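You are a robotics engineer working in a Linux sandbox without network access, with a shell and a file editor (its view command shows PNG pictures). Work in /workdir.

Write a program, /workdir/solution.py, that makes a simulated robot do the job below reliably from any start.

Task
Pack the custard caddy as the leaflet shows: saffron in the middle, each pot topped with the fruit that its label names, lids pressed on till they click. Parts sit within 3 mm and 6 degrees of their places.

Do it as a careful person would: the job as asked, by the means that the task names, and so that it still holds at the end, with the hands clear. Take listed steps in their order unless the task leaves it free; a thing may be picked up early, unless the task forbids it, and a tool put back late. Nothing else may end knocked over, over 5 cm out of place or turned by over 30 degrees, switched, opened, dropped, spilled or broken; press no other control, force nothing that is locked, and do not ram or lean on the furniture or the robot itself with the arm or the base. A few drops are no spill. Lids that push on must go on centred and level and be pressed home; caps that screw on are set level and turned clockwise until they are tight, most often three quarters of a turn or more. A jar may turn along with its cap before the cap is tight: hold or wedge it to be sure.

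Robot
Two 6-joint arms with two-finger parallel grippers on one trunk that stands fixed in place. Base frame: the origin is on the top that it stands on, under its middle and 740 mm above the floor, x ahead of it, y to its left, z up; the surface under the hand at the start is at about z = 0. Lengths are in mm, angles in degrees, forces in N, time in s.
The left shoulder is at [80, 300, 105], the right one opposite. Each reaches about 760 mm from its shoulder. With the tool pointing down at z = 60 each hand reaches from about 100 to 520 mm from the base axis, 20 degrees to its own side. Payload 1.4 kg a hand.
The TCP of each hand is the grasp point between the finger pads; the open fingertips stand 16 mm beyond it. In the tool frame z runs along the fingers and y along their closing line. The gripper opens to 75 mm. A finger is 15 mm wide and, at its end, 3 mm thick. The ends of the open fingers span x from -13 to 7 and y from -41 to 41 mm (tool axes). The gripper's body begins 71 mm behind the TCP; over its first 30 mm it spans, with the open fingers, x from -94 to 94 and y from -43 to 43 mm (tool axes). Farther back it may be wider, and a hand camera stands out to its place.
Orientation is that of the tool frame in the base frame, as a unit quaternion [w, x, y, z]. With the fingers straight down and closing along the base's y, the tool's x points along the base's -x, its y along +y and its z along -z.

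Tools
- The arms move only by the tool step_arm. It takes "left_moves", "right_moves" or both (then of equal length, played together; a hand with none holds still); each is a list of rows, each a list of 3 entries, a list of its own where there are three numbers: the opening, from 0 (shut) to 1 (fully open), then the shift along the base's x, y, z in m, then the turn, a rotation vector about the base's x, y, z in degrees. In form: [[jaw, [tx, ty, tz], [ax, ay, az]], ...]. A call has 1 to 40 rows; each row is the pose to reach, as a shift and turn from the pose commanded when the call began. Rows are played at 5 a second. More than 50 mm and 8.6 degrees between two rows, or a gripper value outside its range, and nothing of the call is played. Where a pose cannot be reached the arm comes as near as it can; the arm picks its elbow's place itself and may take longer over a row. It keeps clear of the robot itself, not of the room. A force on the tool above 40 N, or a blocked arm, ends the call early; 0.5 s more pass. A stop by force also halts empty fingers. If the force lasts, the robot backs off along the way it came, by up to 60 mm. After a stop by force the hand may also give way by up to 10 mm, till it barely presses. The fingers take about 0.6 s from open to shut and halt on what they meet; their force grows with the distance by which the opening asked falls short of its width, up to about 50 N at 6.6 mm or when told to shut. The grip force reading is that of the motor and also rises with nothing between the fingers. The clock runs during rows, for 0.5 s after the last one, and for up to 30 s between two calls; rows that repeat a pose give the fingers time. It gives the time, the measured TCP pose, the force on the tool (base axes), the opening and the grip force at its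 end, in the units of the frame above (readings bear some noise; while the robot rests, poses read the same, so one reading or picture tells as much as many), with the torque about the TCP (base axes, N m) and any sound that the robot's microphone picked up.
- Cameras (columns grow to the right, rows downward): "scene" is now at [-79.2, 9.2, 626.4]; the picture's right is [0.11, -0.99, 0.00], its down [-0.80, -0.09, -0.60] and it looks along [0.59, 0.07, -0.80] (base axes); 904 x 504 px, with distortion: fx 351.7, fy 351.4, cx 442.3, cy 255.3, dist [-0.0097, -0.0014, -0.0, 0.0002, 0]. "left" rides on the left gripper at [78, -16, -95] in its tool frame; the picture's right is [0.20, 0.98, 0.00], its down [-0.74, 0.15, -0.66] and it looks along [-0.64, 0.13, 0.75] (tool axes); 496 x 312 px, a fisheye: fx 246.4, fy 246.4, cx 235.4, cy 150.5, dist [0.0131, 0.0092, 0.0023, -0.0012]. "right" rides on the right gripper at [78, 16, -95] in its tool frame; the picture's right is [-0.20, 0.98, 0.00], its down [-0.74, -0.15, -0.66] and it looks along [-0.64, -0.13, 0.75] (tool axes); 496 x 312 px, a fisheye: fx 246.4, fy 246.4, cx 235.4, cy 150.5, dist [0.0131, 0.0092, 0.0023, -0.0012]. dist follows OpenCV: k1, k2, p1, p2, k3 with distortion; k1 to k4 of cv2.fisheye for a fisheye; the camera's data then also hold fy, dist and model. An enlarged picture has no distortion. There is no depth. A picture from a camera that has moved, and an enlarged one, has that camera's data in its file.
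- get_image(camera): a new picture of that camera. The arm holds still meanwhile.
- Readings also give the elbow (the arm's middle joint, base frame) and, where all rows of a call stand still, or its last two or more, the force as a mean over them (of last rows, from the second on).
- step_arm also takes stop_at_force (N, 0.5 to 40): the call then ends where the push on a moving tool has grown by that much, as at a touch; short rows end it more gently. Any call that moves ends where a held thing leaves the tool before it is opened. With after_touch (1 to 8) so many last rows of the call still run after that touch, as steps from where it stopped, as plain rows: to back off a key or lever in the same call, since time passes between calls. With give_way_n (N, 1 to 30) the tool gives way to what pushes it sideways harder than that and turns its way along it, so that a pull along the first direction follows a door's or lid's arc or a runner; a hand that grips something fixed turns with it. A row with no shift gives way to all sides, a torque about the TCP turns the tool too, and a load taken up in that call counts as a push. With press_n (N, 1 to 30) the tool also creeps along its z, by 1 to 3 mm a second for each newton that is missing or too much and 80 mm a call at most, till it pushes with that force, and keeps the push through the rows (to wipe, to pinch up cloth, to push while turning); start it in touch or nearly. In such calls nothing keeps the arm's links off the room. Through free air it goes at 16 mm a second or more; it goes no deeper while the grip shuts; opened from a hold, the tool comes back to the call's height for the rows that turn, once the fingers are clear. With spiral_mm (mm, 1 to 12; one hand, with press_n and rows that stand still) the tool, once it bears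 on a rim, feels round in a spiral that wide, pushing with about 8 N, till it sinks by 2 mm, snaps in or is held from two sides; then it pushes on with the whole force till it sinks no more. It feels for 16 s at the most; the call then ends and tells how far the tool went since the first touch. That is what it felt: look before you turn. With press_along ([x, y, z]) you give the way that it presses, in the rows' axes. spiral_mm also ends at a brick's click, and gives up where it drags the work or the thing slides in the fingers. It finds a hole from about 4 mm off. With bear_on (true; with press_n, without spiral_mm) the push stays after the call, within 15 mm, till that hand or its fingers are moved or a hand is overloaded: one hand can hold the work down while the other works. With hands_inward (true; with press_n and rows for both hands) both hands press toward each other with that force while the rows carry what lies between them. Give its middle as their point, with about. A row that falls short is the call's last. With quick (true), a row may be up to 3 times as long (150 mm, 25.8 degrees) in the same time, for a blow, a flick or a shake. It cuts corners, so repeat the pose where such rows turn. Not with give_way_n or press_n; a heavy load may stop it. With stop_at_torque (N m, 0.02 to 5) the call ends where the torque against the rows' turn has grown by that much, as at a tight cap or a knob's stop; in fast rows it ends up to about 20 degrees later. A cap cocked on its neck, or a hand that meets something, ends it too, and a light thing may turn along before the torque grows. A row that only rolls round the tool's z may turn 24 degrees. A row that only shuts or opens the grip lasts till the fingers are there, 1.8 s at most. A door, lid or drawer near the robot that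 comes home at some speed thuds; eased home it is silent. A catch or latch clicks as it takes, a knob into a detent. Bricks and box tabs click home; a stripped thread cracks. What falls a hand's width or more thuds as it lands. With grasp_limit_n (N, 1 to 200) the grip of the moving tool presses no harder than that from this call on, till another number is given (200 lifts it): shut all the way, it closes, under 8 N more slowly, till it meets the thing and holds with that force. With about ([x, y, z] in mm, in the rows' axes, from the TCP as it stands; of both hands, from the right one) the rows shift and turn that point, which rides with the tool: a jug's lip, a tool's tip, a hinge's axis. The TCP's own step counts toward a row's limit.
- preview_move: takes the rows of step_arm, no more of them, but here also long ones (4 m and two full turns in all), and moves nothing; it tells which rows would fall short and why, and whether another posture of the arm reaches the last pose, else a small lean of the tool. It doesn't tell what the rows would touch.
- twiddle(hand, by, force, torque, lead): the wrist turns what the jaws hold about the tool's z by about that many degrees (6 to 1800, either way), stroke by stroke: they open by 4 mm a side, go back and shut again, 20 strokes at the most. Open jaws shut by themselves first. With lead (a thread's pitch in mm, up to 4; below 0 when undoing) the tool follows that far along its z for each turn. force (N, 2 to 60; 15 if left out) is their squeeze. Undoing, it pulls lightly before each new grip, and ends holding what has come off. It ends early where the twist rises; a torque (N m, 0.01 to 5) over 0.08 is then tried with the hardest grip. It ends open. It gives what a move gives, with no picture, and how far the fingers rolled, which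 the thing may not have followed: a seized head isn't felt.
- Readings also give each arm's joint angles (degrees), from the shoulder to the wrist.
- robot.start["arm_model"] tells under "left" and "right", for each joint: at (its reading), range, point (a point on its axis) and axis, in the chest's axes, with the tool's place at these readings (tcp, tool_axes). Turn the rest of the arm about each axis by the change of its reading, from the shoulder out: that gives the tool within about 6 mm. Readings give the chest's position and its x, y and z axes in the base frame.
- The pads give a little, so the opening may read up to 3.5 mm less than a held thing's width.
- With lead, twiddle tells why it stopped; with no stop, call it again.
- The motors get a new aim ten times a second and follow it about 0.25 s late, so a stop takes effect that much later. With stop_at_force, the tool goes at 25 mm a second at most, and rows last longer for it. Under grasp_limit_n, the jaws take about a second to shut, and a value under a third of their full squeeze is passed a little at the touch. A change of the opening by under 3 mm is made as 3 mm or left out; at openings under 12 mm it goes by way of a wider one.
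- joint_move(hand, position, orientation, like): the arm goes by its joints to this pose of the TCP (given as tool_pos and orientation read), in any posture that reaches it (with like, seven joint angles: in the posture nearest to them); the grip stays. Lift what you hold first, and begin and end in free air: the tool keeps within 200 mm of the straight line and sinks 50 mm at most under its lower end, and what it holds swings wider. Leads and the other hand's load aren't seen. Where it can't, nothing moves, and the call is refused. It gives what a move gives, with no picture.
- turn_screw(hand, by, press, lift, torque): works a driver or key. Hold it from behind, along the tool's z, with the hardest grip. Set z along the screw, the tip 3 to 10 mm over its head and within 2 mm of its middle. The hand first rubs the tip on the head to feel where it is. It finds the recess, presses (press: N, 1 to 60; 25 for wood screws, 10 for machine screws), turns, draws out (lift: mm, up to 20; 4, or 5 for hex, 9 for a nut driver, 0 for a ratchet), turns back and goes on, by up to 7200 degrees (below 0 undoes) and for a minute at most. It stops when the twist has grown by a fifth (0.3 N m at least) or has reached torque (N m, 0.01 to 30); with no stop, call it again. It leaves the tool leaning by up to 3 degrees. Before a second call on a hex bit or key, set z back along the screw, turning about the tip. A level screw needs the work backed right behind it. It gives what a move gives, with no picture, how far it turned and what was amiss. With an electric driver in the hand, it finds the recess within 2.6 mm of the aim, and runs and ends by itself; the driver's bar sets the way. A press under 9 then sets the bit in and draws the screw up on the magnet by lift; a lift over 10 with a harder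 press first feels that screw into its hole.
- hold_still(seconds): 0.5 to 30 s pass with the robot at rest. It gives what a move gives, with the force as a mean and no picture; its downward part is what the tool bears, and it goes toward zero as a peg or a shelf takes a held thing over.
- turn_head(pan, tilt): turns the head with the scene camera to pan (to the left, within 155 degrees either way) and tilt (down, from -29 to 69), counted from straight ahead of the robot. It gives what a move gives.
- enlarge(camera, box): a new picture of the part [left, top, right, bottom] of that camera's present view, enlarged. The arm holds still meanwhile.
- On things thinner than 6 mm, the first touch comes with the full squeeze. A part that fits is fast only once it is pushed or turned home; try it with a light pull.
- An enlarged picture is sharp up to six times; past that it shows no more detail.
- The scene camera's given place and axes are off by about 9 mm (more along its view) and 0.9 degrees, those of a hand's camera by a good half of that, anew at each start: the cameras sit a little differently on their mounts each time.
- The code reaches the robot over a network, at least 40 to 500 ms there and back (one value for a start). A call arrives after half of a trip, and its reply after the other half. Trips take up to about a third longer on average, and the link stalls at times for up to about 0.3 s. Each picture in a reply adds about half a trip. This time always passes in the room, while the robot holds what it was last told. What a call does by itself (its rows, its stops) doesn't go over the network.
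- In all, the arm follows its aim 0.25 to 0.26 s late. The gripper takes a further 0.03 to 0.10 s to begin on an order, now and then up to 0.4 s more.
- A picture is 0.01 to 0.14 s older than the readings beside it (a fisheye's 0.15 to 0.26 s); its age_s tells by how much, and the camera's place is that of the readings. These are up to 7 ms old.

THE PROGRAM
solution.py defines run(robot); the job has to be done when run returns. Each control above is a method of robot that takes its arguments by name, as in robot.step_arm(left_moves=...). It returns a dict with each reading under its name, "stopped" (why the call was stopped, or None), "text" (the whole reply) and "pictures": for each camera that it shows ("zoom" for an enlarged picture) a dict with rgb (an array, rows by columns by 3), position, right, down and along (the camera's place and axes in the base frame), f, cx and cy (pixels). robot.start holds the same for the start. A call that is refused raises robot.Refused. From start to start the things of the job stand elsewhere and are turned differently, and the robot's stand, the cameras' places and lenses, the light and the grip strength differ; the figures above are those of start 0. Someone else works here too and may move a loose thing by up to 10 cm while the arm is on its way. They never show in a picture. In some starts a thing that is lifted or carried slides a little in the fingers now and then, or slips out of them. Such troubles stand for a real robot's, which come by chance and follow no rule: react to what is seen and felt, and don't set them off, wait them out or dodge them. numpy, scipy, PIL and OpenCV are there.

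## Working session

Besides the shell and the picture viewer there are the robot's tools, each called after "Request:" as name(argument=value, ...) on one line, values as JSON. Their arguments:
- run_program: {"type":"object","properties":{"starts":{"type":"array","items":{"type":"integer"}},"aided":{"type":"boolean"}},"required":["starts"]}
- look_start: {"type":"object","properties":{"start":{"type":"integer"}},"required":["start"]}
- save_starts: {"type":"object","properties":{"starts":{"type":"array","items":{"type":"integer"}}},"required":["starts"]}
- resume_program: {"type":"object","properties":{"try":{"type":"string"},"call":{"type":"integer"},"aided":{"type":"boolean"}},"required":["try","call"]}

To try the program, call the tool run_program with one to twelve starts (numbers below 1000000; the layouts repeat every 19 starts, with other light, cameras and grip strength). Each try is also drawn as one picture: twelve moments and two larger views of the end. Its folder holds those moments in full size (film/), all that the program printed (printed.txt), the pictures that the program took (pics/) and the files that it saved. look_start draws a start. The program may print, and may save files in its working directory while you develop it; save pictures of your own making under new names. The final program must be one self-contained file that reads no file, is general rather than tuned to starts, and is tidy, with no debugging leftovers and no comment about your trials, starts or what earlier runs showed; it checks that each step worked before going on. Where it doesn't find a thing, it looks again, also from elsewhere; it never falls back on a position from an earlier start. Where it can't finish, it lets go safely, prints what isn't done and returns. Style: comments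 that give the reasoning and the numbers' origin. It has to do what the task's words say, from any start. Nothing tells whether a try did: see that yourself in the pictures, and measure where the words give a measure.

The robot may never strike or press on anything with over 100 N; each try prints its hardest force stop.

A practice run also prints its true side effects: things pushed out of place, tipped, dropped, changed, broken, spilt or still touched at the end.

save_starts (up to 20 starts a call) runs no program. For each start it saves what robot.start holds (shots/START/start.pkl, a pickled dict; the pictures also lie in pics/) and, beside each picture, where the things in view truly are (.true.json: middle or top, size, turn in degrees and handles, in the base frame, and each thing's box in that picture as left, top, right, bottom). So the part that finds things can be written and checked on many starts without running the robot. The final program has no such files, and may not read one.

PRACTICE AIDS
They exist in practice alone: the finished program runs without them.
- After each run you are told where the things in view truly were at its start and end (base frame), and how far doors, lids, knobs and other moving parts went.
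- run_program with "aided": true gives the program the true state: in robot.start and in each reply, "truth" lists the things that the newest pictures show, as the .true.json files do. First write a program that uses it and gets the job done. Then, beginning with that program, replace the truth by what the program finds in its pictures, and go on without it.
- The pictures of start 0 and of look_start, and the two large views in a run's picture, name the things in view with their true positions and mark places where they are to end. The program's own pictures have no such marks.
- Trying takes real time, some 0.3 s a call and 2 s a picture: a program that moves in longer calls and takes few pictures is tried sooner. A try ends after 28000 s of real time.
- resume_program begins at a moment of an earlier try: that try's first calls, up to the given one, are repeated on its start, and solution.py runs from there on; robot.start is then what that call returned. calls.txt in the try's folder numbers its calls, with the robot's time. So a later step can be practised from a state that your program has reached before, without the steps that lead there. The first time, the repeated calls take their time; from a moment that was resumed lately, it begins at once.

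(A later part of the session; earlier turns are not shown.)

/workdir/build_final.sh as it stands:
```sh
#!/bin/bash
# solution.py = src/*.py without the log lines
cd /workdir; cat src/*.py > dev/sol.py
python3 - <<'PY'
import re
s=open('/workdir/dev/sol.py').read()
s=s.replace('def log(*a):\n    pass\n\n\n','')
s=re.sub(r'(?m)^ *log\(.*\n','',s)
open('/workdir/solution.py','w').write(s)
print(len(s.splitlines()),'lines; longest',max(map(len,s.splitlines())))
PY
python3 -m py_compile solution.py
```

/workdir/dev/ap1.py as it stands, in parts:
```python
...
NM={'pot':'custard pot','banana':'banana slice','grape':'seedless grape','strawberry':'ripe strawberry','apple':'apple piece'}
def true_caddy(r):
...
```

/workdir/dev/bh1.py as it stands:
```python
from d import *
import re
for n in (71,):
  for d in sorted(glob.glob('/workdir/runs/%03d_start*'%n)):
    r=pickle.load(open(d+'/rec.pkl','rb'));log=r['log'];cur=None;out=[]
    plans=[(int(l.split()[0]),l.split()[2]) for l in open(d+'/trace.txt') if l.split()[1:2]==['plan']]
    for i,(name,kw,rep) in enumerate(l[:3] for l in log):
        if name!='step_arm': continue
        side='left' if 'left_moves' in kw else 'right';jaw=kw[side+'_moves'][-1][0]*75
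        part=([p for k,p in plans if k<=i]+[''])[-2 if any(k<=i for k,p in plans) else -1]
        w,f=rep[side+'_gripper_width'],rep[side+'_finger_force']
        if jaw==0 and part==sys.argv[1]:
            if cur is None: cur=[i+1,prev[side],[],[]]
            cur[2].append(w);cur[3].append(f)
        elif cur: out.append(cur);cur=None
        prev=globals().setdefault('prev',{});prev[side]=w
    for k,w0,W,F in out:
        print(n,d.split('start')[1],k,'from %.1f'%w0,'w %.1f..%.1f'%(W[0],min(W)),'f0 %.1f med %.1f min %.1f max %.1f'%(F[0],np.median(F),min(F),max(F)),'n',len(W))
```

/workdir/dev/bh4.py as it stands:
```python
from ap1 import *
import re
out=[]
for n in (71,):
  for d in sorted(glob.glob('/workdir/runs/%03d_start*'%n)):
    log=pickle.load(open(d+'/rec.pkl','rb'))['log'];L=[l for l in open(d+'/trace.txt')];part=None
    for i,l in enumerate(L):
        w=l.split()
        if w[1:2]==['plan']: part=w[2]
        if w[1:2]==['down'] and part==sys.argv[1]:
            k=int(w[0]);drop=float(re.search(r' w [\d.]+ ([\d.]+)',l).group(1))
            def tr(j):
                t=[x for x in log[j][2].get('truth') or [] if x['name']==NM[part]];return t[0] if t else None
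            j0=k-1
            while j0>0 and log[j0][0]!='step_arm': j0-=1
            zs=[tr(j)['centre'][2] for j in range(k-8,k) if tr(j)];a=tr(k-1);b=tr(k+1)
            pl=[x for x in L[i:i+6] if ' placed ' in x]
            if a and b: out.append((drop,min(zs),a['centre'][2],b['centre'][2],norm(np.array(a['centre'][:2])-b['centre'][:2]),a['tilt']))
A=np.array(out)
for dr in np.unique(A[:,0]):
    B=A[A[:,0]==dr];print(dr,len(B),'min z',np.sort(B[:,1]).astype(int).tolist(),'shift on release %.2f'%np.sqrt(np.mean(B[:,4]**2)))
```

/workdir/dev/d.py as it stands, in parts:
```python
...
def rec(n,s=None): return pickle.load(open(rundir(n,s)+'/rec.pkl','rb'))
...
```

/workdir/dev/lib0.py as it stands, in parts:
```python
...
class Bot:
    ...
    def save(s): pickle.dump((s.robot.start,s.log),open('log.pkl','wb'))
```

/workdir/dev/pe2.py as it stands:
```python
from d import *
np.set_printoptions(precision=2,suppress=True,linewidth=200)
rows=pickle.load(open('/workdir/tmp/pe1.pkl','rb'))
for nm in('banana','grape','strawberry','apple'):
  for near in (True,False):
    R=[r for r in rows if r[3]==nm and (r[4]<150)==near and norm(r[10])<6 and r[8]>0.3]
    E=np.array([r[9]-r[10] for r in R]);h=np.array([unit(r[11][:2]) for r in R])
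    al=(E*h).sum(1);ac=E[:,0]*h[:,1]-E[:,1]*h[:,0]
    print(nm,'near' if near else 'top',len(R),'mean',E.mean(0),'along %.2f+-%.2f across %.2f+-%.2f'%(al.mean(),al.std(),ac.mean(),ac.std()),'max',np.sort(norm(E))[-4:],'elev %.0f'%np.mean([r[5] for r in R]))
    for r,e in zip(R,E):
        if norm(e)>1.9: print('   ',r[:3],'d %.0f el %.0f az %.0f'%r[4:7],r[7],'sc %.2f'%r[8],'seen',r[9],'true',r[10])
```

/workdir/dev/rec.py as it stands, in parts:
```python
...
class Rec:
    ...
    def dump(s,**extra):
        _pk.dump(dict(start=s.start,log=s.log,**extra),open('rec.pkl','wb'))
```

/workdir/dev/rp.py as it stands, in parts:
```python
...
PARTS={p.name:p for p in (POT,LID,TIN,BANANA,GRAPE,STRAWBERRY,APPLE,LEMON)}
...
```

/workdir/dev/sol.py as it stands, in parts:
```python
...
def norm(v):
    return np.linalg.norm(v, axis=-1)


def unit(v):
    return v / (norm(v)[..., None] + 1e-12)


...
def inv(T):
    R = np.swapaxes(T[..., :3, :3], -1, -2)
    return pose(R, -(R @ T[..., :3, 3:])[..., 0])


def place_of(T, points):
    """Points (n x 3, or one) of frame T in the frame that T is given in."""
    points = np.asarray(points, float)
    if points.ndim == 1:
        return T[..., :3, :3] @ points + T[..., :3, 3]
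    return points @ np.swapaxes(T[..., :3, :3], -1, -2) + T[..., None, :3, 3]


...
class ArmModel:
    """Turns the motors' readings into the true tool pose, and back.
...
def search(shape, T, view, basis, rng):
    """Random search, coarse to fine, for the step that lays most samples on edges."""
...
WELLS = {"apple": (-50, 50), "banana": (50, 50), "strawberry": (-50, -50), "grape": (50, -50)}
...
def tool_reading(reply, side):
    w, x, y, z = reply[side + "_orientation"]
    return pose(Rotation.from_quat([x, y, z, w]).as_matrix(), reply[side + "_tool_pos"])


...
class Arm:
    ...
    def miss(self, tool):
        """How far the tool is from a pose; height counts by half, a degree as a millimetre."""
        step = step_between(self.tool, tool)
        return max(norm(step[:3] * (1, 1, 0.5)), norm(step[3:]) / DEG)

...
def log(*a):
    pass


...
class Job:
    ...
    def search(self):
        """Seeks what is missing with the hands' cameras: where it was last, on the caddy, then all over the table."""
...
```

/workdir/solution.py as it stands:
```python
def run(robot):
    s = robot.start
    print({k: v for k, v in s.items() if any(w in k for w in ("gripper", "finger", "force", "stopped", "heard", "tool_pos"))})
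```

Request:
resume_program(try="072_start373", call=267)

```text
start 373: the program ran to its end; ended at 512 s after 0 calls; force stops 0; side effects: none; picture: runs/075_start373/film.png
truly, at the start (base frame, mm): custard caddy middle [337.0, 98.0, 15.0], turned -103.0 degrees; saffron tin middle [473.0, 261.0, 30.0], turned -128.0 degrees; custard pot middle [307.0, 522.0, 33.0], turned -45.0 degrees; custard pot middle [318.0, 371.0, 37.0], turned 90.0 degrees; custard pot middle [226.0, 388.0, 32.0], turned -6.0 degrees; custard pot middle [420.0, 390.0, 37.0], turned -13.0 degrees; ripe strawberry middle [210.0, -131.0, 14.0], turned 102.0 degrees; seedless grape middle [367.0, -87.0, 21.0], turned 163.0 degrees; apple piece middle [416.0, -273.0, 21.0], turned 21.0 degrees; banana slice middle [214.0, 320.0, 8.0], turned 124.0 degrees; dome lid middle [340.0, -189.0, 32.0], turned -61.0 degrees; dome lid middle [342.0, -320.0, 29.0], turned 130.0 degrees; dome lid middle [422.0, -170.0, 32.0], turned 93.0 degrees; dome lid middle [509.0, -248.0, 29.0], turned 157.0 degrees; lemon wedge middle [368.0, 283.0, 20.0], turned 175.0 degrees; pot board middle [368.0, 375.0, 5.0], turned -90.0 degrees
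truly, at the end (base frame, mm): custard caddy middle [337.0, 98.0, 15.0], turned -103.0 degrees; saffron tin middle [339.0, 98.0, 31.0], turned -166.0 degrees; custard pot middle [301.0, 158.0, 38.0], turned -150.0 degrees; custard pot middle [376.0, 37.0, 38.0], turned 91.0 degrees; custard pot middle [399.0, 135.0, 38.0], turned 91.0 degrees; custard pot middle [279.0, 60.0, 38.0], turned -127.0 degrees; ripe strawberry middle [301.0, 157.0, 69.0], turned -107.0 degrees; seedless grape middle [367.0, -87.0, 21.0], turned 163.0 degrees; apple piece middle [399.0, 135.0, 66.0], turned -103.0 degrees; banana slice middle [214.0, 320.0, 8.0], turned 124.0 degrees; dome lid middle [340.0, -189.0, 32.0], turned -61.0 degrees; dome lid middle [342.0, -320.0, 29.0], turned 130.0 degrees; dome lid middle [422.0, -170.0, 32.0], turned 93.0 degrees; dome lid middle [509.0, -248.0, 29.0], turned 157.0 degrees; lemon wedge middle [368.0, 282.0, 20.0], turned 175.0 degrees; pot board middle [368.0, 375.0, 5.0], turned -90.0 degrees
{'stopped': None, 'left_tool_pos': [299.3, 160.9, 79.2], 'left_force': [0.6, -0.7, 0.4], 'left_mean force': [0.01, -0.21, -0.06], 'left_gripper_width': 36.0, 'left_finger_force': 0.1, 'right_tool_pos': [258.1, -374.5, 334.7], 'right_force': [-0.4, 0.2, 0.5], 'right_mean force': [0.12, 0.26, 0.13], 'right_gripper_width': 41.8, 'right_finger_force': 0.0}
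```

```bash
cd /workdir/dev; sed -i 's/for n in (71,)/for n in (61,62,67,68,69,70,71)/' bh1.py bh4.py; python3 bh1.py strawberry | awk '{print}' > ../tmp/st.txt; wc -l ../tmp/st.txt; awk '$5<45' ../tmp/st.txt; echo; awk '$5>=45 {printf "%s/%s/%s ", $5,$7,$9}' ../tmp/st.txt
```

```text
93 ../tmp/st.txt
61 260 315 from 35.5 w 29.6..29.6 f0 1.6 med 1.6 min 1.3 max 1.7 n 9
68 325 488 from 35.3 w 29.3..29.3 f0 4.1 med 4.2 min 4.1 max 4.4 n 4
68 325 496 from 35.1 w 29.1..29.1 f0 4.2 med 4.2 min 4.0 max 4.3 n 3
68 325 504 from 35.0 w 28.7..28.7 f0 3.2 med 3.3 min 3.2 max 3.4 n 2
68 325 527 from 37.6 w 28.5..28.5 f0 4.5 med 4.5 min 3.9 max 4.7 n 5
68 325 541 from 35.5 w 29.6..29.6 f0 0.7 med 0.8 min 0.5 max 1.1 n 4
68 325 566 from 37.6 w 29.3..29.3 f0 3.4 med 3.5 min 2.9 max 3.9 n 6
68 326 362 from 0.0 w 0.0..0.0 f0 40.5 med 40.6 min 40.5 max 40.8 n 2
68 326 370 from 0.0 w 0.0..0.0 f0 40.6 med 40.5 min 40.5 max 40.6 n 2
68 326 378 from 0.0 w 0.0..0.0 f0 40.7 med 40.9 min 40.7 max 41.1 n 2
68 326 415 from 0.0 w 0.0..0.0 f0 40.7 med 40.7 min 40.7 max 40.7 n 1
68 326 431 from 38.1 w 28.6..28.6 f0 3.6 med 3.6 min 3.1 max 4.0 n 7
69 334 328 from 36.2 w 27.5..27.5 f0 17.2 med 4.9 min 4.4 max 17.2 n 11
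70 342 286 from 34.9 w 31.1..31.1 f0 1.3 med 1.4 min 1.3 max 1.4 n 4
71 352 298 from 35.0 w 31.0..31.0 f0 1.0 med 1.0 min 0.7 max 1.0 n 3
71 358 235 from 35.4 w 30.0..30.0 f0 3.0 med 2.6 min 2.3 max 3.0 n 2
71 358 263 from 38.0 w 29.0..29.0 f0 5.2 med 5.2 min 4.4 max 5.5 n 8

49.7/29.2..29.2/3.0 50.5/29.3..29.3/4.4 50.4/29.8..28.4/1.1 49.6/29.2..29.2/4.1 49.9/29.5..29.4/2.8 50.2/29.0..29.0/3.1 49.7/27.4..27.4/16.4 49.8/29.2..29.2/2.6 49.5/29.4..29.4/4.4 50.2/29.8..29.8/3.0 49.8/31.1..31.1/2.2 50.0/27.4..27.4/6.8 50.2/29.9..29.9/2.8 50.4/29.3..29.3/4.8 50.4/30.2..30.2/4.2 50.0/31.1..31.1/0.6 50.2/29.4..29.4/1.6 49.5/30.8..30.8/0.3 49.7/31.9..31.9/1.1 49.7/29.4..29.4/3.2 49.6/29.2..29.2/3.9 50.3/28.1..28.1/6.8 50.4/30.2..30.2/4.1 50.0/31.1..31.1/0.8 50.2/29.7..29.7/1.7 49.8/29.6..29.6/5.1 49.5/29.5..29.5/4.3 49.5/29.4..29.4/3.7 49.9/29.5..29.5/2.6 50.2/29.5..29.5/2.2 49.7/29.5..29.5/3.6 49.9/31.5..31.2/1.8 49.6/31.8..31.8/0.7 50.5/29.7..29.7/1.2 49.6/31.0..31.0/1.9 50.2/29.8..29.8/3.1 49.9/31.0..31.0/1.1 49.8/28.7..28.7/3.9 49.6/29.4..29.4/4.4 49.8/31.9..0.0/0.8 50.1/29.7..29.4/2.0 50.2/29.6..29.6/2.7 49.8/29.2..29.0/2.0 49.6/30.9..30.9/0.7 49.8/28.5..28.5/4.3 50.4/30.2..30.2/2.8 50.0/31.3..31.3/2.3 49.9/31.9..31.9/1.1 50.0/30.0..30.0/4.9 49.6/32.0..32.0/0.7 50.4/29.8..29.8/2.5 50.3/29.4..29.4/5.1 50.0/31.8..31.8/0.9 50.1/31.3..31.3/0.7 49.9/29.9..29.9/5.0 49.9/29.5..29.5/4.6 49.7/29.3..29.3/3.4 49.8/29.5..29.5/3.9 50.1/29.4..29.4/1.7 50.4/29.9..29.9/2.3 50.5/29.1..29.1/3.4 49.6/29.1..29.1/2.6 49.5/29.1..29.1/3.3 49.9/28.7..28.7/3.4 50.2/30.0..30.0/2.9 49.8/29.7..29.7/3.1 49.7/31.9..31.9/0.5 50.0/32.1..32.1/1.0 49.7/31.1..31.1/1.6 50.5/29.3..29.3/3.9 50.4/29.4..29.4/4.5 49.9/28.5..28.5/16.3 50.2/30.0..30.0/3.4 50.6/30.1..30.1/2.7 50.4/29.0..29.0/3.3 49.7/29.3..29.3/3.2 
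```

```bash
cd /workdir; ./build_final.sh; cd dev; cat > pe3.py <<'EOF'
# every laying of a fruit: aim miss, true offset before/after the release, what followed
from ap1 import *
import glob,re
np.set_printoptions(precision=2,suppress=True,linewidth=200)
rows=[]
for n in (61,62,67,69,70,71):
  for d in sorted(glob.glob('/workdir/runs/%03d_start*'%n)):
    s=int(d.split('start')[1]);r=rec(n,s);log=r['log']
    try: C=true_caddy(r)
    except Exception: continue
    L=[l for l in open(d+'/trace.txt')];part=None;kind=None
    for i,l in enumerate(L):
        w=l.split()
        if w[1:2]==['plan']: part=w[2];kind='first' if not [x for x in rows if x[:3]==(n,s,part)] else 'retake'
        if w[1:2]==['down'] and part in('banana','grape','strawberry','apple'):
            k=int(w[0]);miss=np.array(re.search(r'\[([^\]]*)\]',l).group(1).split(),float)
            def tr(j):
                t=log[j][2].get('truth') or [];c=[x for x in t if x['name']=='custard caddy'];t=[x for x in t if x['name']==NM[part]]
                if not t or (c and norm(np.array(c[0]['centre'][:2])-place_of(C,(0,-2.5,0))[:2])>2): return None
                return np.array(t[0]['centre'])[:2]-place_of(C,np.r_[WELLS[part],0])[:2]
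            a,b=tr(k-1),tr(k+2)
            pl=[x for x in L[i:i+4] if ' placed ' in x]
            if a is not None and b is not None and pl:
                seen=np.array(re.search(r'seen \[([^\]]*)\]',pl[0]).group(1).split(),float)[:2]-WELLS[part]
                rows.append((n,s,part,kind,miss[:2],a,b,norm(seen)))
            kind='inplace'
for p in('banana','grape','strawberry','apple'):
  for kind in('first','inplace','retake'):
    R=[x for x in rows if x[2]==p and x[3]==kind]
    if not R: continue
    M,A,B=[np.array([x[j] for x in R]) for j in(4,5,6)];S=np.array([x[7] for x in R]);ok=norm(B)<5
    rms=lambda E:np.sqrt(np.mean(norm(E[ok])**2))
    print('%-10s %-7s n %3d miss %.2f held %.2f held-miss %.2f shift %.2f after %.2f  >2: %d >3: %d >5: %d | seen>1.9: %d, of them true<1.6: %d'%(p,kind,len(R),rms(M),rms(A),rms(A-M),rms(B-A),rms(B),(norm(B)>2).sum(),(norm(B)>3).sum(),(~ok).sum(),(S>1.9).sum(),((S>1.9)&(norm(B)<1.6)).sum()))
EOF
python3 pe3.py; sed -i 's/and r\[8\]>0.3\]/and r[8]>0.3 and r[1]!=341]/' pe2.py; python3 pe2.py | grep -v "^ "
```

```text
2538 lines; longest 120
banana     first   n  66 miss 0.69 held 1.61 held-miss 1.47 shift 1.31 after 1.56  >2: 13 >3: 3 >5: 1 | seen>1.9: 5, of them true<1.6: 1
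banana     inplace n   3 miss 0.61 held 0.60 held-miss 0.50 shift 0.58 after 1.06  >2: 0 >3: 0 >5: 0 | seen>1.9: 0, of them true<1.6: 0
banana     retake  n   4 miss 0.44 held 1.53 held-miss 1.51 shift 1.22 after 2.14  >2: 2 >3: 1 >5: 0 | seen>1.9: 2, of them true<1.6: 1
grape      first   n  66 miss 0.71 held 1.39 held-miss 1.22 shift 0.81 after 1.55  >2: 9 >3: 3 >5: 0 | seen>1.9: 10, of them true<1.6: 3
grape      inplace n   9 miss 0.74 held 1.16 held-miss 0.92 shift 0.58 after 1.35  >2: 1 >3: 0 >5: 0 | seen>1.9: 0, of them true<1.6: 0
grape      retake  n   6 miss 0.84 held 1.23 held-miss 0.94 shift 0.71 after 0.96  >2: 0 >3: 0 >5: 0 | seen>1.9: 0, of them true<1.6: 0
strawberry first   n  66 miss 0.72 held 1.18 held-miss 1.11 shift 0.51 after 1.22  >2: 5 >3: 1 >5: 0 | seen>1.9: 6, of them true<1.6: 3
strawberry inplace n   4 miss 0.36 held 1.70 held-miss 1.85 shift 0.50 after 1.63  >2: 1 >3: 0 >5: 0 | seen>1.9: 1, of them true<1.6: 0
strawberry retake  n   2 miss 0.47 held 0.50 held-miss 0.62 shift 0.71 after 1.11  >2: 0 >3: 0 >5: 0 | seen>1.9: 0, of them true<1.6: 0
apple      first   n  66 miss 0.71 held 1.27 held-miss 1.00 shift 1.05 after 1.14  >2: 2 >3: 0 >5: 0 | seen>1.9: 3, of them true<1.6: 2
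apple      retake  n   6 miss 0.53 held 1.56 held-miss 1.31 shift 1.00 after 1.02  >2: 0 >3: 0 >5: 0 | seen>1.9: 0, of them true<1.6: 0
banana near 74 mean [-0.21 -0.34] along 0.63+-0.60 across 0.13+-0.42 max [1.67 1.73 1.96 2.88] elev 42
banana top 108 mean [-0.4 -0.2] along 0.24+-0.68 across 0.13+-0.47 max [1.45 1.47 1.48 1.53] elev 72
grape near 91 mean [ 0.02 -0.27] along 0.10+-0.67 across 0.24+-0.47 max [1.51 1.68 1.7  2.21] elev 42
grape top 115 mean [-0.01 -0.15] along -0.16+-0.50 across 0.09+-0.52 max [1.37 1.41 1.43 1.47] elev 78
strawberry near 85 mean [ 0.21 -0.2 ] along 0.33+-0.66 across 0.02+-0.60 max [1.83 1.86 2.13 2.26] elev 42
strawberry top 128 mean [ 0.23 -0.15] along 0.09+-0.57 across 0.05+-0.58 max [1.67 1.85 1.95 2.03] elev 77
apple near 77 mean [-0.17  0.18] along -0.22+-0.59 across 0.25+-0.40 max [1.32 1.5  1.65 2.08] elev 40
apple top 141 mean [-0.21 -0.12] along 0.13+-0.56 across 0.17+-0.47 max [1.36 1.37 1.4  1.42] elev 71
```

```bash
cd /workdir/dev; cat > pe4.py <<'EOF'
# laying errors in the tool's frame
from ap1 import *
import glob,re
np.set_printoptions(precision=2,suppress=True,linewidth=200)
rows=[]
for n in (61,62,67,69,70,71):
  for d in sorted(glob.glob('/workdir/runs/%03d_start*'%n)):
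    s=int(d.split('start')[1]);r=rec(n,s);log=r['log']
    if s==341: continue
    try: C=true_caddy(r)
    except Exception: continue
    L=[l for l in open(d+'/trace.txt')];part=None
    for i,l in enumerate(L):
        w=l.split()
        if w[1:2]==['plan']: part=w[2]
        if w[1:2]==['down'] and part in('banana','grape','strawberry','apple'):
            k=int(w[0]);miss=np.array(re.search(r'\[([^\]]*)\]',l).group(1).split(),float)
            def tr(j):
                t=log[j][2].get('truth') or [];c=[x for x in t if x['name']=='custard caddy'];t=[x for x in t if x['name']==NM[part]]
                if not t or (c and norm(np.array(c[0]['centre'][:2])-place_of(C,(0,-2.5,0))[:2])>2): return None
                return np.array(t[0]['centre'])-place_of(C,np.r_[WELLS[part],0])
            a,b=tr(k-1),tr(k+2)
            name,kw,rep=log[k][:3]
            if name!='step_arm' or a is None or b is None: continue
            side='left' if 'left_moves' in kw else 'right';T=tool_reading(rep,side)
            j=k-1
            while log[j][0]!='step_arm': j-=1
            T0=tool_reading(log[j][2],side)
            y=unit(T[:2,1]);x=np.array([y[1],-y[0]]);x*=np.sign(x@T[:2,0]) if abs(x@T[:2,0])>0.05 else 1
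            F=np.array([x,y]);lean=np.arcsin(T[:2,2]@x)/DEG
            rows.append((n,s,part,side,lean,F@miss[:2],F@a[:2],F@b[:2],F@(T[:2,3]-T0[:2,3]),a[2]-b[2],C[:2,:2].T@(b[:2]-miss[:2])))
pickle.dump(rows,open('/workdir/tmp/pe4.pkl','wb'))
for p in('banana','grape','strawberry','apple'):
  for side in('left','right'):
    R=[x for x in rows if x[2]==p and x[3]==side and norm(x[7])<5]
    if len(R)<3: continue
    M,A,B,D,Cd=[np.array([x[j] for x in R]) for j in(5,6,7,8,10)];lean=np.array([x[4] for x in R]);sg=np.array([1,1 if side=='left' else -1])
    f=lambda E:'%s+-%s'%((E*sg).mean(0),E.std(0))
    print('%-10s %-5s n %2d held-miss %s shift %s drift %s after-miss %s caddy-frame %s lean %.0f+-%.0f corr %.2f'%(p,side,len(R),f(A-M),f(B-A),f(D),f(B-M),Cd.mean(0),lean.mean(),lean.std(),np.corrcoef(lean,(B-M)[:,0])[0,1]))
EOF
python3 pe4.py; grep -n -A32 "^class Banana" ../src/40_shapes.py; grep -n "^BANANA" -A3 ../src/40_shapes.py; grep -n -A16 "^class Squeezed" ../src/*.py
```

```text
banana     left  n 52 held-miss [-0.68  0.15]+-[0.67 0.46] shift [-0.11  0.01]+-[0.49 0.36] drift [-0.11 -0.03]+-[0.41 0.46] after-miss [-0.79  0.16]+-[0.83 0.42] caddy-frame [0.26 0.47] lean -13+-16 corr 0.07
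banana     right n 17 held-miss [-0.76  0.42]+-[0.91 0.45] shift [-0.18  0.11]+-[0.52 0.32] drift [0.   0.08]+-[0.3  0.43] after-miss [-0.94  0.52]+-[0.87 0.55] caddy-frame [-0.11  0.67] lean -11+-11 corr -0.04
grape      left  n 11 held-miss [-0.56 -0.22]+-[0.9  0.43] shift [0.   0.02]+-[0.51 0.32] drift [-0.21  0.1 ]+-[0.58 0.32] after-miss [-0.56 -0.21]+-[1.07 0.56] caddy-frame [0.45 0.51] lean -13+-3 corr -0.26
grape      right n 69 held-miss [0.54 0.18]+-[0.89 0.52] shift [-0.04  0.11]+-[0.36 0.71] drift [-0.08  0.03]+-[0.36 0.43] after-miss [0.5  0.29]+-[0.9  0.76] caddy-frame [ 0.31 -0.07] lean -11+-8 corr -0.00
strawberry left  n 33 held-miss [ 0.04 -0.12]+-[0.99 0.66] shift [-0.02 -0.07]+-[0.31 0.42] drift [-0.02 -0.07]+-[0.31 0.37] after-miss [ 0.02 -0.19]+-[0.94 0.7 ] caddy-frame [ 0.31 -0.14] lean -14+-6 corr 0.02
strawberry right n 38 held-miss [0.01 0.45]+-[0.69 0.73] shift [0.09 0.01]+-[0.25 0.44] drift [-0.12  0.06]+-[0.57 0.44] after-miss [0.1  0.46]+-[0.73 0.74] caddy-frame [0.24 0.16] lean -13+-7 corr 0.26
apple      left  n 43 held-miss [ 0.61 -0.1 ]+-[0.77 0.37] shift [-0.71 -0.01]+-[0.69 0.35] drift [-0.23  0.05]+-[0.4  0.41] after-miss [-0.11 -0.11]+-[0.63 0.43] caddy-frame [0.13 0.08] lean -16+-6 corr 0.01
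apple      right n 28 held-miss [0.25 0.39]+-[0.78 0.42] shift [-0.32 -0.12]+-[0.87 0.44] drift [-0.03 -0.07]+-[0.36 0.36] after-miss [-0.08  0.26]+-[0.68 0.43] caddy-frame [ 0.12 -0.06] lean -16+-8 corr -0.16
179:class Banana(Part):
180-    """Its face is brighter than its rim when it lies flat, but darker when it stands on edge."""
181-
182-    def edges(self, eye):
183-        rows = self.hull.edges(eye)
184-        change = rows[:, CHANGE]
185-        change[norm(change[:, 1:]) < 0.2] = any_change(0.25)
186-        return rows
187-
188-
189-class Squeezed:
190-    """A soft part as it looks when pressed to a share of its width along an axis of its own."""
191-
192-    def __init__(self, part, axis, share):
193-        self.part, self.detail, self.doubt = part, part.detail, 0.02
194-        self.strain = np.eye(3) + (share - 1) * np.outer(axis, axis)
195-
196-    def edges(self, eye):
197-        middle = self.part.solid.middle
198-        rows = self.part.edges(middle + np.linalg.solve(self.strain, eye - middle))
199-        return edge_rows(middle + (rows[:, POINT] - middle) @ self.strain, rows[:, ALONG] @ self.strain,
200-                         rows[:, ACROSS], rows[:, CHANGE])
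201-
202-
203-def yaws(count, R=np.eye(3), span=360):
204-    return rot_about(UP, np.arange(count) * span * DEG / count) @ R
205-
206-
207-def wedge(radius, angle, half_length, long_radius, skin, flesh):
208-    """A piece of an ellipsoid with cut ends. It lies on a cut face, its skin toward +y."""
209-    x, swing = grid(np.linspace(-half_length, half_length, 13), np.linspace(0, angle, 9))
210-    r = radius * np.sqrt(1 - (x / long_radius) ** 2)
211-    cloud = np.vstack([np.stack([x, r * np.cos(swing), r * np.sin(swing)], 1), [-half_length * X, half_length * X]])
284:BANANA = Banana("banana", Convex(turned((13.05, 0), (14.55, 1.9), (14.55, 14.4), (13.05, 16.3)), lambda c, n: np.where(
285-    abs(n[:, 2:]) > 0.99, (0.15, 0.06, 0.32), (-0.1, 0.09, 0.42)), 70),
286-    [UPRIGHT, yaws(6, ON_SIDE, 180)], spins=True, hue_spread=0.09)
287-GRAPE = Part("grape", Convex(BALL * (12.1, 11, 11.1) + 10.9 * UP, lambda c, n: (-1.1, 0.5, -0.12), 50),
../src/40_shapes.py:189:class Squeezed:
../src/40_shapes.py-190-    """A soft part as it looks when pressed to a share of its width along an axis of its own."""
../src/40_shapes.py-191-
../src/40_shapes.py-192-    def __init__(self, part, axis, share):
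../src/40_shapes.py-193-        self.part, self.detail, self.doubt = part, part.detail, 0.02
../src/40_shapes.py-194-        self.strain = np.eye(3) + (share - 1) * np.outer(axis, axis)
../src/40_shapes.py-195-
../src/40_shapes.py-196-    def edges(self, eye):
../src/40_shapes.py-197-        middle = self.part.solid.middle
../src/40_shapes.py-198-        rows = self.part.edges(middle + np.linalg.solve(self.strain, eye - middle))
../src/40_shapes.py-199-        return edge_rows(middle + (rows[:, POINT] - middle) @ self.strain, rows[:, ALONG] @ self.strain,
../src/40_shapes.py-200-                         rows[:, ACROSS], rows[:, CHANGE])
../src/40_shapes.py-201-
../src/40_shapes.py-202-
../src/40_shapes.py-203-def yaws(count, R=np.eye(3), span=360):
../src/40_shapes.py-204-    return rot_about(UP, np.arange(count) * span * DEG / count) @ R
../src/40_shapes.py-205-
```

```bash
cd /workdir/dev; cat rp.py | head -60; grep -n -B1 -A14 "^def strawberry\|^STRAWBERRY" ../src/40_shapes.py | head -60; sed -n '/^class Convex/,/^class [A-Z][a-z]*[:(]/p' ../src/30_edges.py ../src/35_solids.py ../src/40_shapes.py | head -70; sed -n '/^def finger_points/,/^def /p;/^class Fingers/,/^class /p' ../src/*.py | head -70
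```

```text
from d import *
import sol
PARTS={p.name:p for p in (POT,LID,TIN,BANANA,GRAPE,STRAWBERRY,APPLE,LEMON)}
def entries(n,s,tag=None,name=None):
    d=rundir(n,s);r=pickle.load(open(d+'/rec.pkl','rb'));out=[];off=next(p['n']-i-1 for i,l in enumerate(r['log']) for p in l[2]['pictures'].values())
    for t,k,nm,e in r['L']:
        if (tag is None or t in tag) and (name is None or nm==name):
            v=mkview(d,k,e['camera'],e['f'],e['centre']);v.hidden=np.unpackbits(e['hidden'])[:v.hidden.size].reshape(v.hidden.shape).copy()
            out.append(dict(e,tag=t,n=k,name=nm,view=v,reply=r['log'][k-1-off][2]))
    return out,r
def st(A,B):
    s=step_between(A,B);return '%s %s'%(s[:3].round(1),(s[3:]/DEG).round(1))
SH={x.name:x for x in (POT,LID,TIN,BANANA,GRAPE,STRAWBERRY,APPLE,LEMON,Board,Leaflet,Post,Plate,Caddy)}
class FakeRobot:
    Refused=KeyError
    def __init__(s,start): s.start=start
def job_at(n,s,k):
    d=pickle.load(open(rundir(n,s)+'/state_%04d.pkl'%k,'rb'));j=Job(FakeRobot(d['start']));f=lambda L:[Thing(SH[n],T) for n,T in L]
    j.caddy=Thing(Caddy,d['caddy']);j.fixed=f(d['fixed']);j.loose=f(d['loose']);j.packed={(SH[p],w):Thing(SH[p],T) for p,w,T in d['packed']}
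    for a,(e,lead,jaw,c) in zip(j.arms,d['arms']): a.model=ArmModel(a.side,a.model.given_mount,e);a.lead,a.jaw,a.calibrated=lead,jaw,c
    return j
288-             [yaws(4, span=180)], rolls=True, doubt=0.012)
289:STRAWBERRY = Part("strawberry", berry(), [yaws(18)], rolls=True, detail=0.4, doubt=0.015)
290-APPLE = Part("apple", wedge(24.2, 64 * DEG, 18, 25.15, (-0.7, 0.7, 0.36), (-0.1, 0.06, 0.3)), [yaws(12)])
291-LEMON = Part("lemon", wedge(24, 58 * DEG, 25, 31, (-0.3, 0.1, 1.2), (-0.35, 0.0, 0.5)), [yaws(12)])
292-
293-
294-def seat_in_caddy(part, well):
295-    x, y = WELLS.get(well, (0, 0))
296-    z = {TIN: 0, POT: 0, LID: SHOULDER}.get(part, CUSTARD_TOP)
297-    return standing(x, y, WELL_FLOOR + z)
class Convex:
    """The hull of some points, its faces coloured by `paint(centres, normals)`.

    Colours count against the white of the table and the boards. The edges that show
    are the outline, and the creases between faces of unlike colour.
    """

    def __init__(self, cloud, paint, count):
        hull = ConvexHull(cloud)
        self.cloud, self.count, self.planes = cloud[hull.vertices], count, hull.equations
        a, b, c = cloud[hull.simplices.T]
        self.centres, areas = (a + b + c) / 3, np.cumsum(norm(np.cross(b - a, c - a)))
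        self.fair_sample = np.searchsorted(areas, (np.arange(100) + 0.5) * areas[-1] / 100)
        self.colours = np.broadcast_to(paint(self.centres, self.planes[:, :3]), self.centres.shape)
        face, corner = np.nonzero(hull.neighbors > np.arange(len(self.planes))[:, None])
        self.faces = np.stack([face, hull.neighbors[face, corner]], 1)
        self.starts = cloud[hull.simplices[face, (corner + 1) % 3]]
        self.spans = cloud[hull.simplices[face, (corner + 2) % 3]] - self.starts
        self.crease = norm(np.diff(self.colours[self.faces], axis=1)[:, 0]) > 0.15

    def edges(self, eye):
        facing = (self.planes @ np.r_[eye, 1] > 0)[self.faces]
        shown = np.flatnonzero((facing[:, 0] != facing[:, 1]) | (facing[:, 0] & self.crease))
        ends = np.cumsum(norm(np.cross(self.spans[shown], unit(self.starts[shown] - eye))))
        at = (np.arange(self.count) + 0.5) * ends[-1] / self.count
        pick = np.searchsorted(ends, at)
        k = shown[pick]
        share = (ends[pick] - at) / np.diff(ends, prepend=0)[pick]
        points = self.starts[k] + share[:, None] * self.spans[k]
        near, far = np.where(facing[k, :1], self.faces[k], self.faces[k, ::-1]).T
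        across = unit(np.cross(self.spans[k], points - eye))
        across *= np.sign(np.sum(across * (points - self.centres[near]), 1))[:, None]
        change = facing[k].all(1)[:, None] * self.colours[far] - self.colours[near]
        return edge_rows(points, unit(np.cross(across, points - eye)), across, change)


class View:
def finger_points(opening):
    points = []
    for z in (16.5, 13, 9.5, 6, 1, -5, -12, -23, -35, -44, -51, -68):
        back, front, thickness = (np.interp(-z, -FINGER[:, 0], column) for column in FINGER[:, 1:].T)
        x, y, side = grid(np.linspace(back, front, 2 + int((front - back) / 12)), [0, thickness], [-1, 1])
        points.append(np.stack([x, side * (opening / 2 + y), z + 0 * x], 1))
    return np.vstack(points)


def hand_points(opening, mount):
class Fingers:
    """The dark outline of the fingers as their own camera sees it; origin: the TCP."""

    detail, doubt = 0.2, 0.0
    # x, y beyond half the opening, z
    INNER = np.array([[-45.3, 1.8, -30], [-6.7, -0.1, 14.6], [5, 0.3, 16.4]])
    OUTER = np.array([[6.2, 2.9, 14], [6.15, 4.9, 3], [6.35, 7.5, -12], [7.1, 16.6, -35]])
    CORNERS = np.array([[-7, 0, 16], [6, 0, 16.5], [6, 3, 16], [-7, 3, 15], [6.4, 7.5, -12],
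                        [8, 0, -12], [-30, 0, -12], [-30, 7.5, -12], [-70, 2, -60], [11, 2, -60],
                        [11, 30, -60], [-70, 30, -60]])

    def __init__(self, opening):
        rows, self.solids = [], []
        for side in (-1, 1):
            def placed(points):
                return (points + Y * opening / 2) * [1, side, 1]
            for nodes, counts, across in ((self.INNER, (16, 10), -side), (self.OUTER, (8, 6, 8), side)):
                nodes = placed(nodes)
                rows += [line(a, b, across * Y, n, brighter(0.5))
                         for a, b, n in zip(nodes, nodes[1:], counts)]
            self.solids += [placed(self.CORNERS[:8]), placed(self.CORNERS[4:])]
        self.rows = np.vstack(rows)

    def edges(self, eye):
        return self.rows


class Board:
```

```bash
cd /workdir/dev; cat > sw1.py <<'EOF'
# strawberry: predicted width between the pads against where the fingers stopped
from rp import *
import glob
np.set_printoptions(precision=2,suppress=True,linewidth=200)
out=[]
for n in (61,62,67,68,69,70,71):
  for d in sorted(glob.glob('/workdir/runs/%03d_start*'%n)):
    s=int(d.split('start')[1]);r=rec(n,s);log=r['log'];models=r['models']
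    L=[l.split() for l in open(d+'/trace.txt')];part=None
    for i,w in enumerate(L):
        if w[1:2]==['plan']: part=w[2]
        if w[1:2]==['gripped'] and part==sys.argv[1] and L[i-1][1]=='before':
            k=int(w[0]);name,kw,rep=log[k-1][:3];side='left' if 'left_moves' in kw else 'right'
            e=[e for t,kk,nm,e in r['L'] if t=='inspect' and kk<k][-1]
            m=ArmModel(side,*models[side]);tool=e['camera']@inv(m.mount)
            P=place_of(inv(tool)@e['pose'],PARTS[part].hull.cloud)
            Q=P[(P[:,2]<16.5)&(P[:,0]<6.5)&(P[:,0]>-7-(16.5-P[:,2])*0.85)]
            w0=float(L[i-1][L[i-1].index('w')+1]);later=[q[side+'_gripper_width'] for nm_,kw_,q in (x[:3] for x in log[k:k+6]) if nm_=='step_arm']
            f2=[q[side+'_finger_force'] for nm_,kw_,q in (x[:3] for x in log[k:k+6]) if nm_=='step_arm']
            out.append((s,k,np.ptp(P[:,1]),np.ptp(Q[:,1]),w0,float(w[3]),float(w[5]),np.median(f2[:3]),min(later[:3]),P[:,1].max()+P[:,1].min()))
A=np.array(out);A=A[A[:,5]>20];np.save('/workdir/tmp/sw1.npy',A)
ok=(A[:,7]>0.9)&(A[:,7]<5.5)
X_=np.c_[A[ok,3]-A[ok,5],np.ones(ok.sum())];c=np.linalg.lstsq(np.c_[A[ok,7],np.ones(ok.sum())],A[ok,3]-A[ok,5],rcond=None)[0];print('squeeze = %.2f f + %.2f'%tuple(c),'resid',np.std(A[ok,3]-A[ok,5]-c[0]*A[ok,7]-c[1]))
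for a in A[np.argsort((A[:,4]-A[:,3])%3)]: print('%d %d W %.1f pad %.1f from %.1f phase %.2f w %.1f f %.1f %.1f later %.1f squeeze %.1f off %.1f'%(*a[:5],(a[4]-a[3])%3,*a[5:9],a[3]-a[5],a[9]/2))
EOF
python3 sw1.py strawberry
```

```text
squeeze = 0.57 f + -0.14 resid 0.5966259614127359
323 342 W 31.9 pad 31.9 from 49.9 phase 0.02 w 31.0 f 1.1 1.7 later 31.0 squeeze 0.9 off 0.8
317 243 W 31.9 pad 31.9 from 49.9 phase 0.03 w 31.5 f 1.8 1.8 later 31.2 squeeze 0.4 off 1.6
307 233 W 31.8 pad 31.8 from 49.9 phase 0.06 w 29.5 f 2.6 2.4 later 29.5 squeeze 2.3 off 2.1
259 250 W 31.7 pad 31.7 from 49.8 phase 0.07 w 31.1 f 2.2 1.8 later 31.1 squeeze 0.6 off 2.6
353 247 W 31.7 pad 31.7 from 49.8 phase 0.10 w 29.7 f 3.1 3.7 later 29.7 squeeze 2.0 off -1.0
345 236 W 31.7 pad 31.7 from 49.8 phase 0.10 w 29.5 f 3.9 4.1 later 29.5 squeeze 2.2 off -1.3
303 201 W 31.9 pad 31.9 from 50.0 phase 0.12 w 31.1 f 0.8 0.8 later 31.1 squeeze 0.8 off 1.7
326 431 W 32.0 pad 32.0 from 38.1 phase 0.13 w 28.6 f 3.6 3.2 later 28.6 squeeze 3.4 off 0.4
252 320 W 31.4 pad 31.4 from 49.6 phase 0.16 w 29.2 f 4.1 3.8 later 29.2 squeeze 2.2 off -1.2
355 254 W 31.8 pad 31.8 from 50.0 phase 0.19 w 32.1 f 1.0 0.9 later 32.1 squeeze -0.3 off 1.7
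302 234 W 32.1 pad 32.1 from 50.4 phase 0.25 w 30.2 f 4.1 3.7 later 30.2 squeeze 1.9 off -0.7
257 268 W 31.2 pad 31.2 from 49.5 phase 0.26 w 29.4 f 4.4 4.5 later 29.4 squeeze 1.8 off -1.1
305 277 W 31.2 pad 31.2 from 49.5 phase 0.27 w 29.5 f 4.3 4.4 later 29.5 squeeze 1.7 off -0.7
264 250 W 32.1 pad 32.1 from 50.4 phase 0.28 w 30.2 f 4.2 3.9 later 30.2 squeeze 1.9 off -2.4
272 425 W 31.2 pad 31.2 from 49.5 phase 0.30 w 30.8 f 0.3 0.4 later 30.8 squeeze 0.4 off 0.1
306 234 W 31.2 pad 31.2 from 49.5 phase 0.34 w 29.4 f 3.7 3.6 later 29.4 squeeze 1.8 off 0.6
325 566 W 31.2 pad 31.2 from 37.6 phase 0.39 w 29.3 f 3.4 3.7 later 29.3 squeeze 1.9 off 0.8
310 257 W 31.2 pad 31.2 from 49.7 phase 0.50 w 29.5 f 3.6 3.5 later 29.5 squeeze 1.7 off -0.8
350 302 W 31.0 pad 31.0 from 49.5 phase 0.50 w 29.1 f 3.3 3.3 later 29.1 squeeze 1.9 off -1.7
344 270 W 31.2 pad 31.2 from 49.7 phase 0.51 w 29.3 f 3.4 3.5 later 29.3 squeeze 1.9 off 0.6
249 224 W 31.2 pad 31.2 from 49.7 phase 0.52 w 29.2 f 3.0 3.2 later 29.2 squeeze 2.0 off 1.0
334 293 W 31.5 pad 31.5 from 50.0 phase 0.55 w 31.3 f 2.3 1.5 later 31.3 squeeze 0.2 off 0.2
300 290 W 31.0 pad 31.0 from 49.6 phase 0.56 w 29.2 f 3.9 3.8 later 29.2 squeeze 1.8 off -0.9
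258 252 W 31.6 pad 31.6 from 50.2 phase 0.56 w 29.8 f 3.0 3.1 later 29.8 squeeze 1.8 off 0.3
326 334 W 31.2 pad 31.2 from 49.8 phase 0.62 w 31.9 f 0.8 40.9 later 0.0 squeeze -0.7 off -1.1
255 302 W 31.1 pad 31.1 from 49.7 phase 0.64 w 27.4 f 16.4 4.9 later 27.4 squeeze 3.7 off -1.3
291 329 W 31.0 pad 31.0 from 49.7 phase 0.66 w 29.4 f 3.2 3.2 later 29.4 squeeze 1.6 off 0.2
343 288 W 31.2 pad 31.2 from 49.9 phase 0.72 w 29.5 f 4.6 4.2 later 29.5 squeeze 1.7 off -0.0
361 248 W 31.8 pad 31.8 from 50.6 phase 0.78 w 30.1 f 2.7 2.8 later 30.1 squeeze 1.7 off 2.6
265 223 W 31.2 pad 31.2 from 50.0 phase 0.79 w 31.1 f 0.6 0.8 later 31.1 squeeze 0.1 off 0.2
367 297 W 30.9 pad 30.9 from 49.7 phase 0.82 w 29.3 f 3.2 3.4 later 29.3 squeeze 1.6 off -0.6
250 220 W 31.6 pad 31.6 from 50.5 phase 0.85 w 29.3 f 4.4 4.5 later 29.3 squeeze 2.3 off -2.5
253 317 W 31.0 pad 31.0 from 49.9 phase 0.85 w 29.5 f 2.8 3.1 later 29.4 squeeze 1.5 off -1.3
262 255 W 31.3 pad 31.3 from 50.2 phase 0.90 w 29.9 f 2.8 2.5 later 29.9 squeeze 1.4 off 0.4
341 216 W 31.2 pad 31.2 from 50.1 phase 0.90 w 31.3 f 0.7 0.9 later 31.3 squeeze -0.1 off -0.5
326 393 W 31.2 pad 31.2 from 50.1 phase 0.92 w 29.7 f 2.0 2.2 later 29.4 squeeze 1.5 off -0.6
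358 263 W 31.0 pad 31.0 from 38.0 phase 0.98 w 29.0 f 5.2 5.3 later 29.0 squeeze 2.0 off 0.9
352 284 W 31.2 pad 31.2 from 50.2 phase 0.99 w 30.0 f 2.9 3.5 later 30.0 squeeze 1.2 off 1.9
322 295 W 31.2 pad 31.2 from 50.2 phase 1.00 w 29.8 f 3.1 3.4 later 29.8 squeeze 1.4 off -0.1
334 328 W 32.1 pad 32.1 from 36.2 phase 1.05 w 27.5 f 17.2 4.5 later 28.3 squeeze 4.6 off 2.0
349 227 W 30.5 pad 30.5 from 49.6 phase 1.08 w 29.1 f 2.6 2.7 later 29.1 squeeze 1.4 off -0.1
360 229 W 31.1 pad 31.1 from 50.2 phase 1.09 w 30.0 f 3.4 3.2 later 30.0 squeeze 1.1 off 0.3
325 412 W 30.7 pad 30.7 from 49.8 phase 1.09 w 28.7 f 3.9 3.9 later 28.7 squeeze 2.0 off -0.6
330 246 W 30.7 pad 30.7 from 49.8 phase 1.11 w 29.2 f 2.0 2.1 later 29.2 squeeze 1.5 off 0.3
338 299 W 31.3 pad 31.3 from 50.4 phase 1.13 w 29.8 f 2.5 2.8 later 29.8 squeeze 1.5 off -0.2
339 221 W 31.1 pad 31.1 from 50.3 phase 1.18 w 29.4 f 5.1 4.6 later 29.4 squeeze 1.7 off 0.2
358 216 W 31.2 pad 31.2 from 50.4 phase 1.20 w 29.4 f 4.5 4.2 later 29.4 squeeze 1.8 off 0.5
303 219 W 31.0 pad 31.0 from 50.2 phase 1.23 w 29.7 f 1.7 2.4 later 29.7 squeeze 1.3 off -0.5
328 605 W 31.0 pad 31.0 from 50.2 phase 1.24 w 29.6 f 2.7 2.1 later 29.6 squeeze 1.4 off 0.0
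332 248 W 30.5 pad 30.5 from 49.8 phase 1.25 w 28.5 f 4.3 4.0 later 28.5 squeeze 2.0 off -0.3
301 201 W 31.0 pad 31.0 from 50.3 phase 1.27 w 28.1 f 6.8 5.2 later 28.1 squeeze 2.9 off 1.3
333 278 W 31.1 pad 31.1 from 50.4 phase 1.32 w 30.2 f 2.8 3.0 later 30.2 squeeze 0.9 off -0.6
347 394 W 31.1 pad 31.1 from 50.4 phase 1.32 w 29.9 f 2.3 2.7 later 29.9 squeeze 1.2 off 0.1
357 254 W 31.2 pad 31.2 from 50.5 phase 1.34 w 29.3 f 3.9 3.9 later 29.3 squeeze 1.9 off 1.0
270 291 W 30.9 pad 30.9 from 50.2 phase 1.34 w 29.4 f 1.6 1.8 later 29.4 squeeze 1.5 off 0.4
256 307 W 30.4 pad 30.4 from 49.8 phase 1.35 w 29.2 f 2.6 2.0 later 29.2 squeeze 1.2 off -0.4
263 217 W 31.0 pad 31.0 from 50.4 phase 1.36 w 29.3 f 4.8 4.8 later 29.3 squeeze 1.7 off 0.9
308 278 W 30.8 pad 30.8 from 50.2 phase 1.37 w 29.5 f 2.2 2.0 later 29.5 squeeze 1.3 off 1.1
351 246 W 30.5 pad 30.5 from 49.9 phase 1.42 w 28.7 f 3.4 3.9 later 28.7 squeeze 1.8 off -1.3
348 266 W 31.1 pad 31.1 from 50.5 phase 1.43 w 29.1 f 3.4 3.7 later 29.1 squeeze 2.0 off -1.2
365 305 W 30.9 pad 30.9 from 50.4 phase 1.48 w 29.0 f 3.3 3.2 later 29.0 squeeze 1.9 off 0.3
320 292 W 31.0 pad 31.0 from 50.5 phase 1.49 w 29.7 f 1.2 1.2 later 29.7 squeeze 1.3 off -0.2
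346 289 W 30.4 pad 30.4 from 50.1 phase 1.72 w 29.4 f 1.7 1.8 later 29.4 squeeze 1.0 off -0.1
254 222 W 30.3 pad 30.3 from 50.2 phase 1.85 w 29.0 f 3.1 3.4 later 29.0 squeeze 1.3 off 1.4
251 330 W 30.4 pad 30.4 from 50.4 phase 1.99 w 29.8 f 1.1 1.9 later 28.6 squeeze 0.6 off -1.4
325 527 W 32.1 pad 32.1 from 37.6 phase 2.51 w 28.5 f 4.5 4.5 later 28.5 squeeze 3.6 off 3.1
318 281 W 32.0 pad 32.0 from 49.6 phase 2.64 w 31.8 f 0.7 1.6 later 31.8 squeeze 0.2 off 0.0
321 541 W 31.9 pad 31.9 from 49.6 phase 2.70 w 31.0 f 1.9 1.9 later 31.0 squeeze 0.9 off -0.5
337 293 W 31.9 pad 31.9 from 49.6 phase 2.72 w 32.0 f 0.7 1.1 later 32.0 squeeze -0.1 off 1.1
325 469 W 31.8 pad 31.8 from 49.6 phase 2.79 w 29.4 f 4.4 4.3 later 29.4 squeeze 2.4 off 1.5
359 399 W 32.1 pad 32.1 from 49.9 phase 2.85 w 28.5 f 16.3 5.5 later 28.5 squeeze 3.6 off -2.4
280 282 W 31.8 pad 31.8 from 49.7 phase 2.85 w 31.9 f 1.1 0.9 later 31.9 squeeze -0.1 off 2.9
260 298 W 32.1 pad 32.1 from 50.0 phase 2.86 w 27.4 f 6.8 5.0 later 28.5 squeeze 4.7 off 1.8
331 353 W 31.7 pad 31.7 from 49.6 phase 2.88 w 30.9 f 0.7 1.3 later 30.9 squeeze 0.8 off -1.1
336 248 W 32.1 pad 32.1 from 50.0 phase 2.89 w 30.0 f 4.9 5.1 later 30.0 squeeze 2.1 off 1.3
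340 231 W 32.1 pad 32.1 from 50.0 phase 2.90 w 31.8 f 0.9 0.5 later 31.8 squeeze 0.3 off -1.4
354 309 W 31.8 pad 31.8 from 49.7 phase 2.91 w 31.9 f 0.5 0.5 later 31.9 squeeze -0.1 off 3.0
304 263 W 31.9 pad 31.9 from 49.8 phase 2.93 w 29.6 f 5.1 5.1 later 29.6 squeeze 2.3 off 2.5
356 322 W 31.8 pad 31.8 from 49.7 phase 2.93 w 31.1 f 1.6 2.0 later 31.1 squeeze 0.7 off 2.6
335 251 W 31.9 pad 31.9 from 49.9 phase 2.97 w 31.9 f 1.1 1.0 later 31.9 squeeze 0.0 off 1.7
342 269 W 31.9 pad 31.9 from 49.9 phase 2.99 w 29.9 f 5.0 4.3 later 29.9 squeeze 2.0 off 1.6
```

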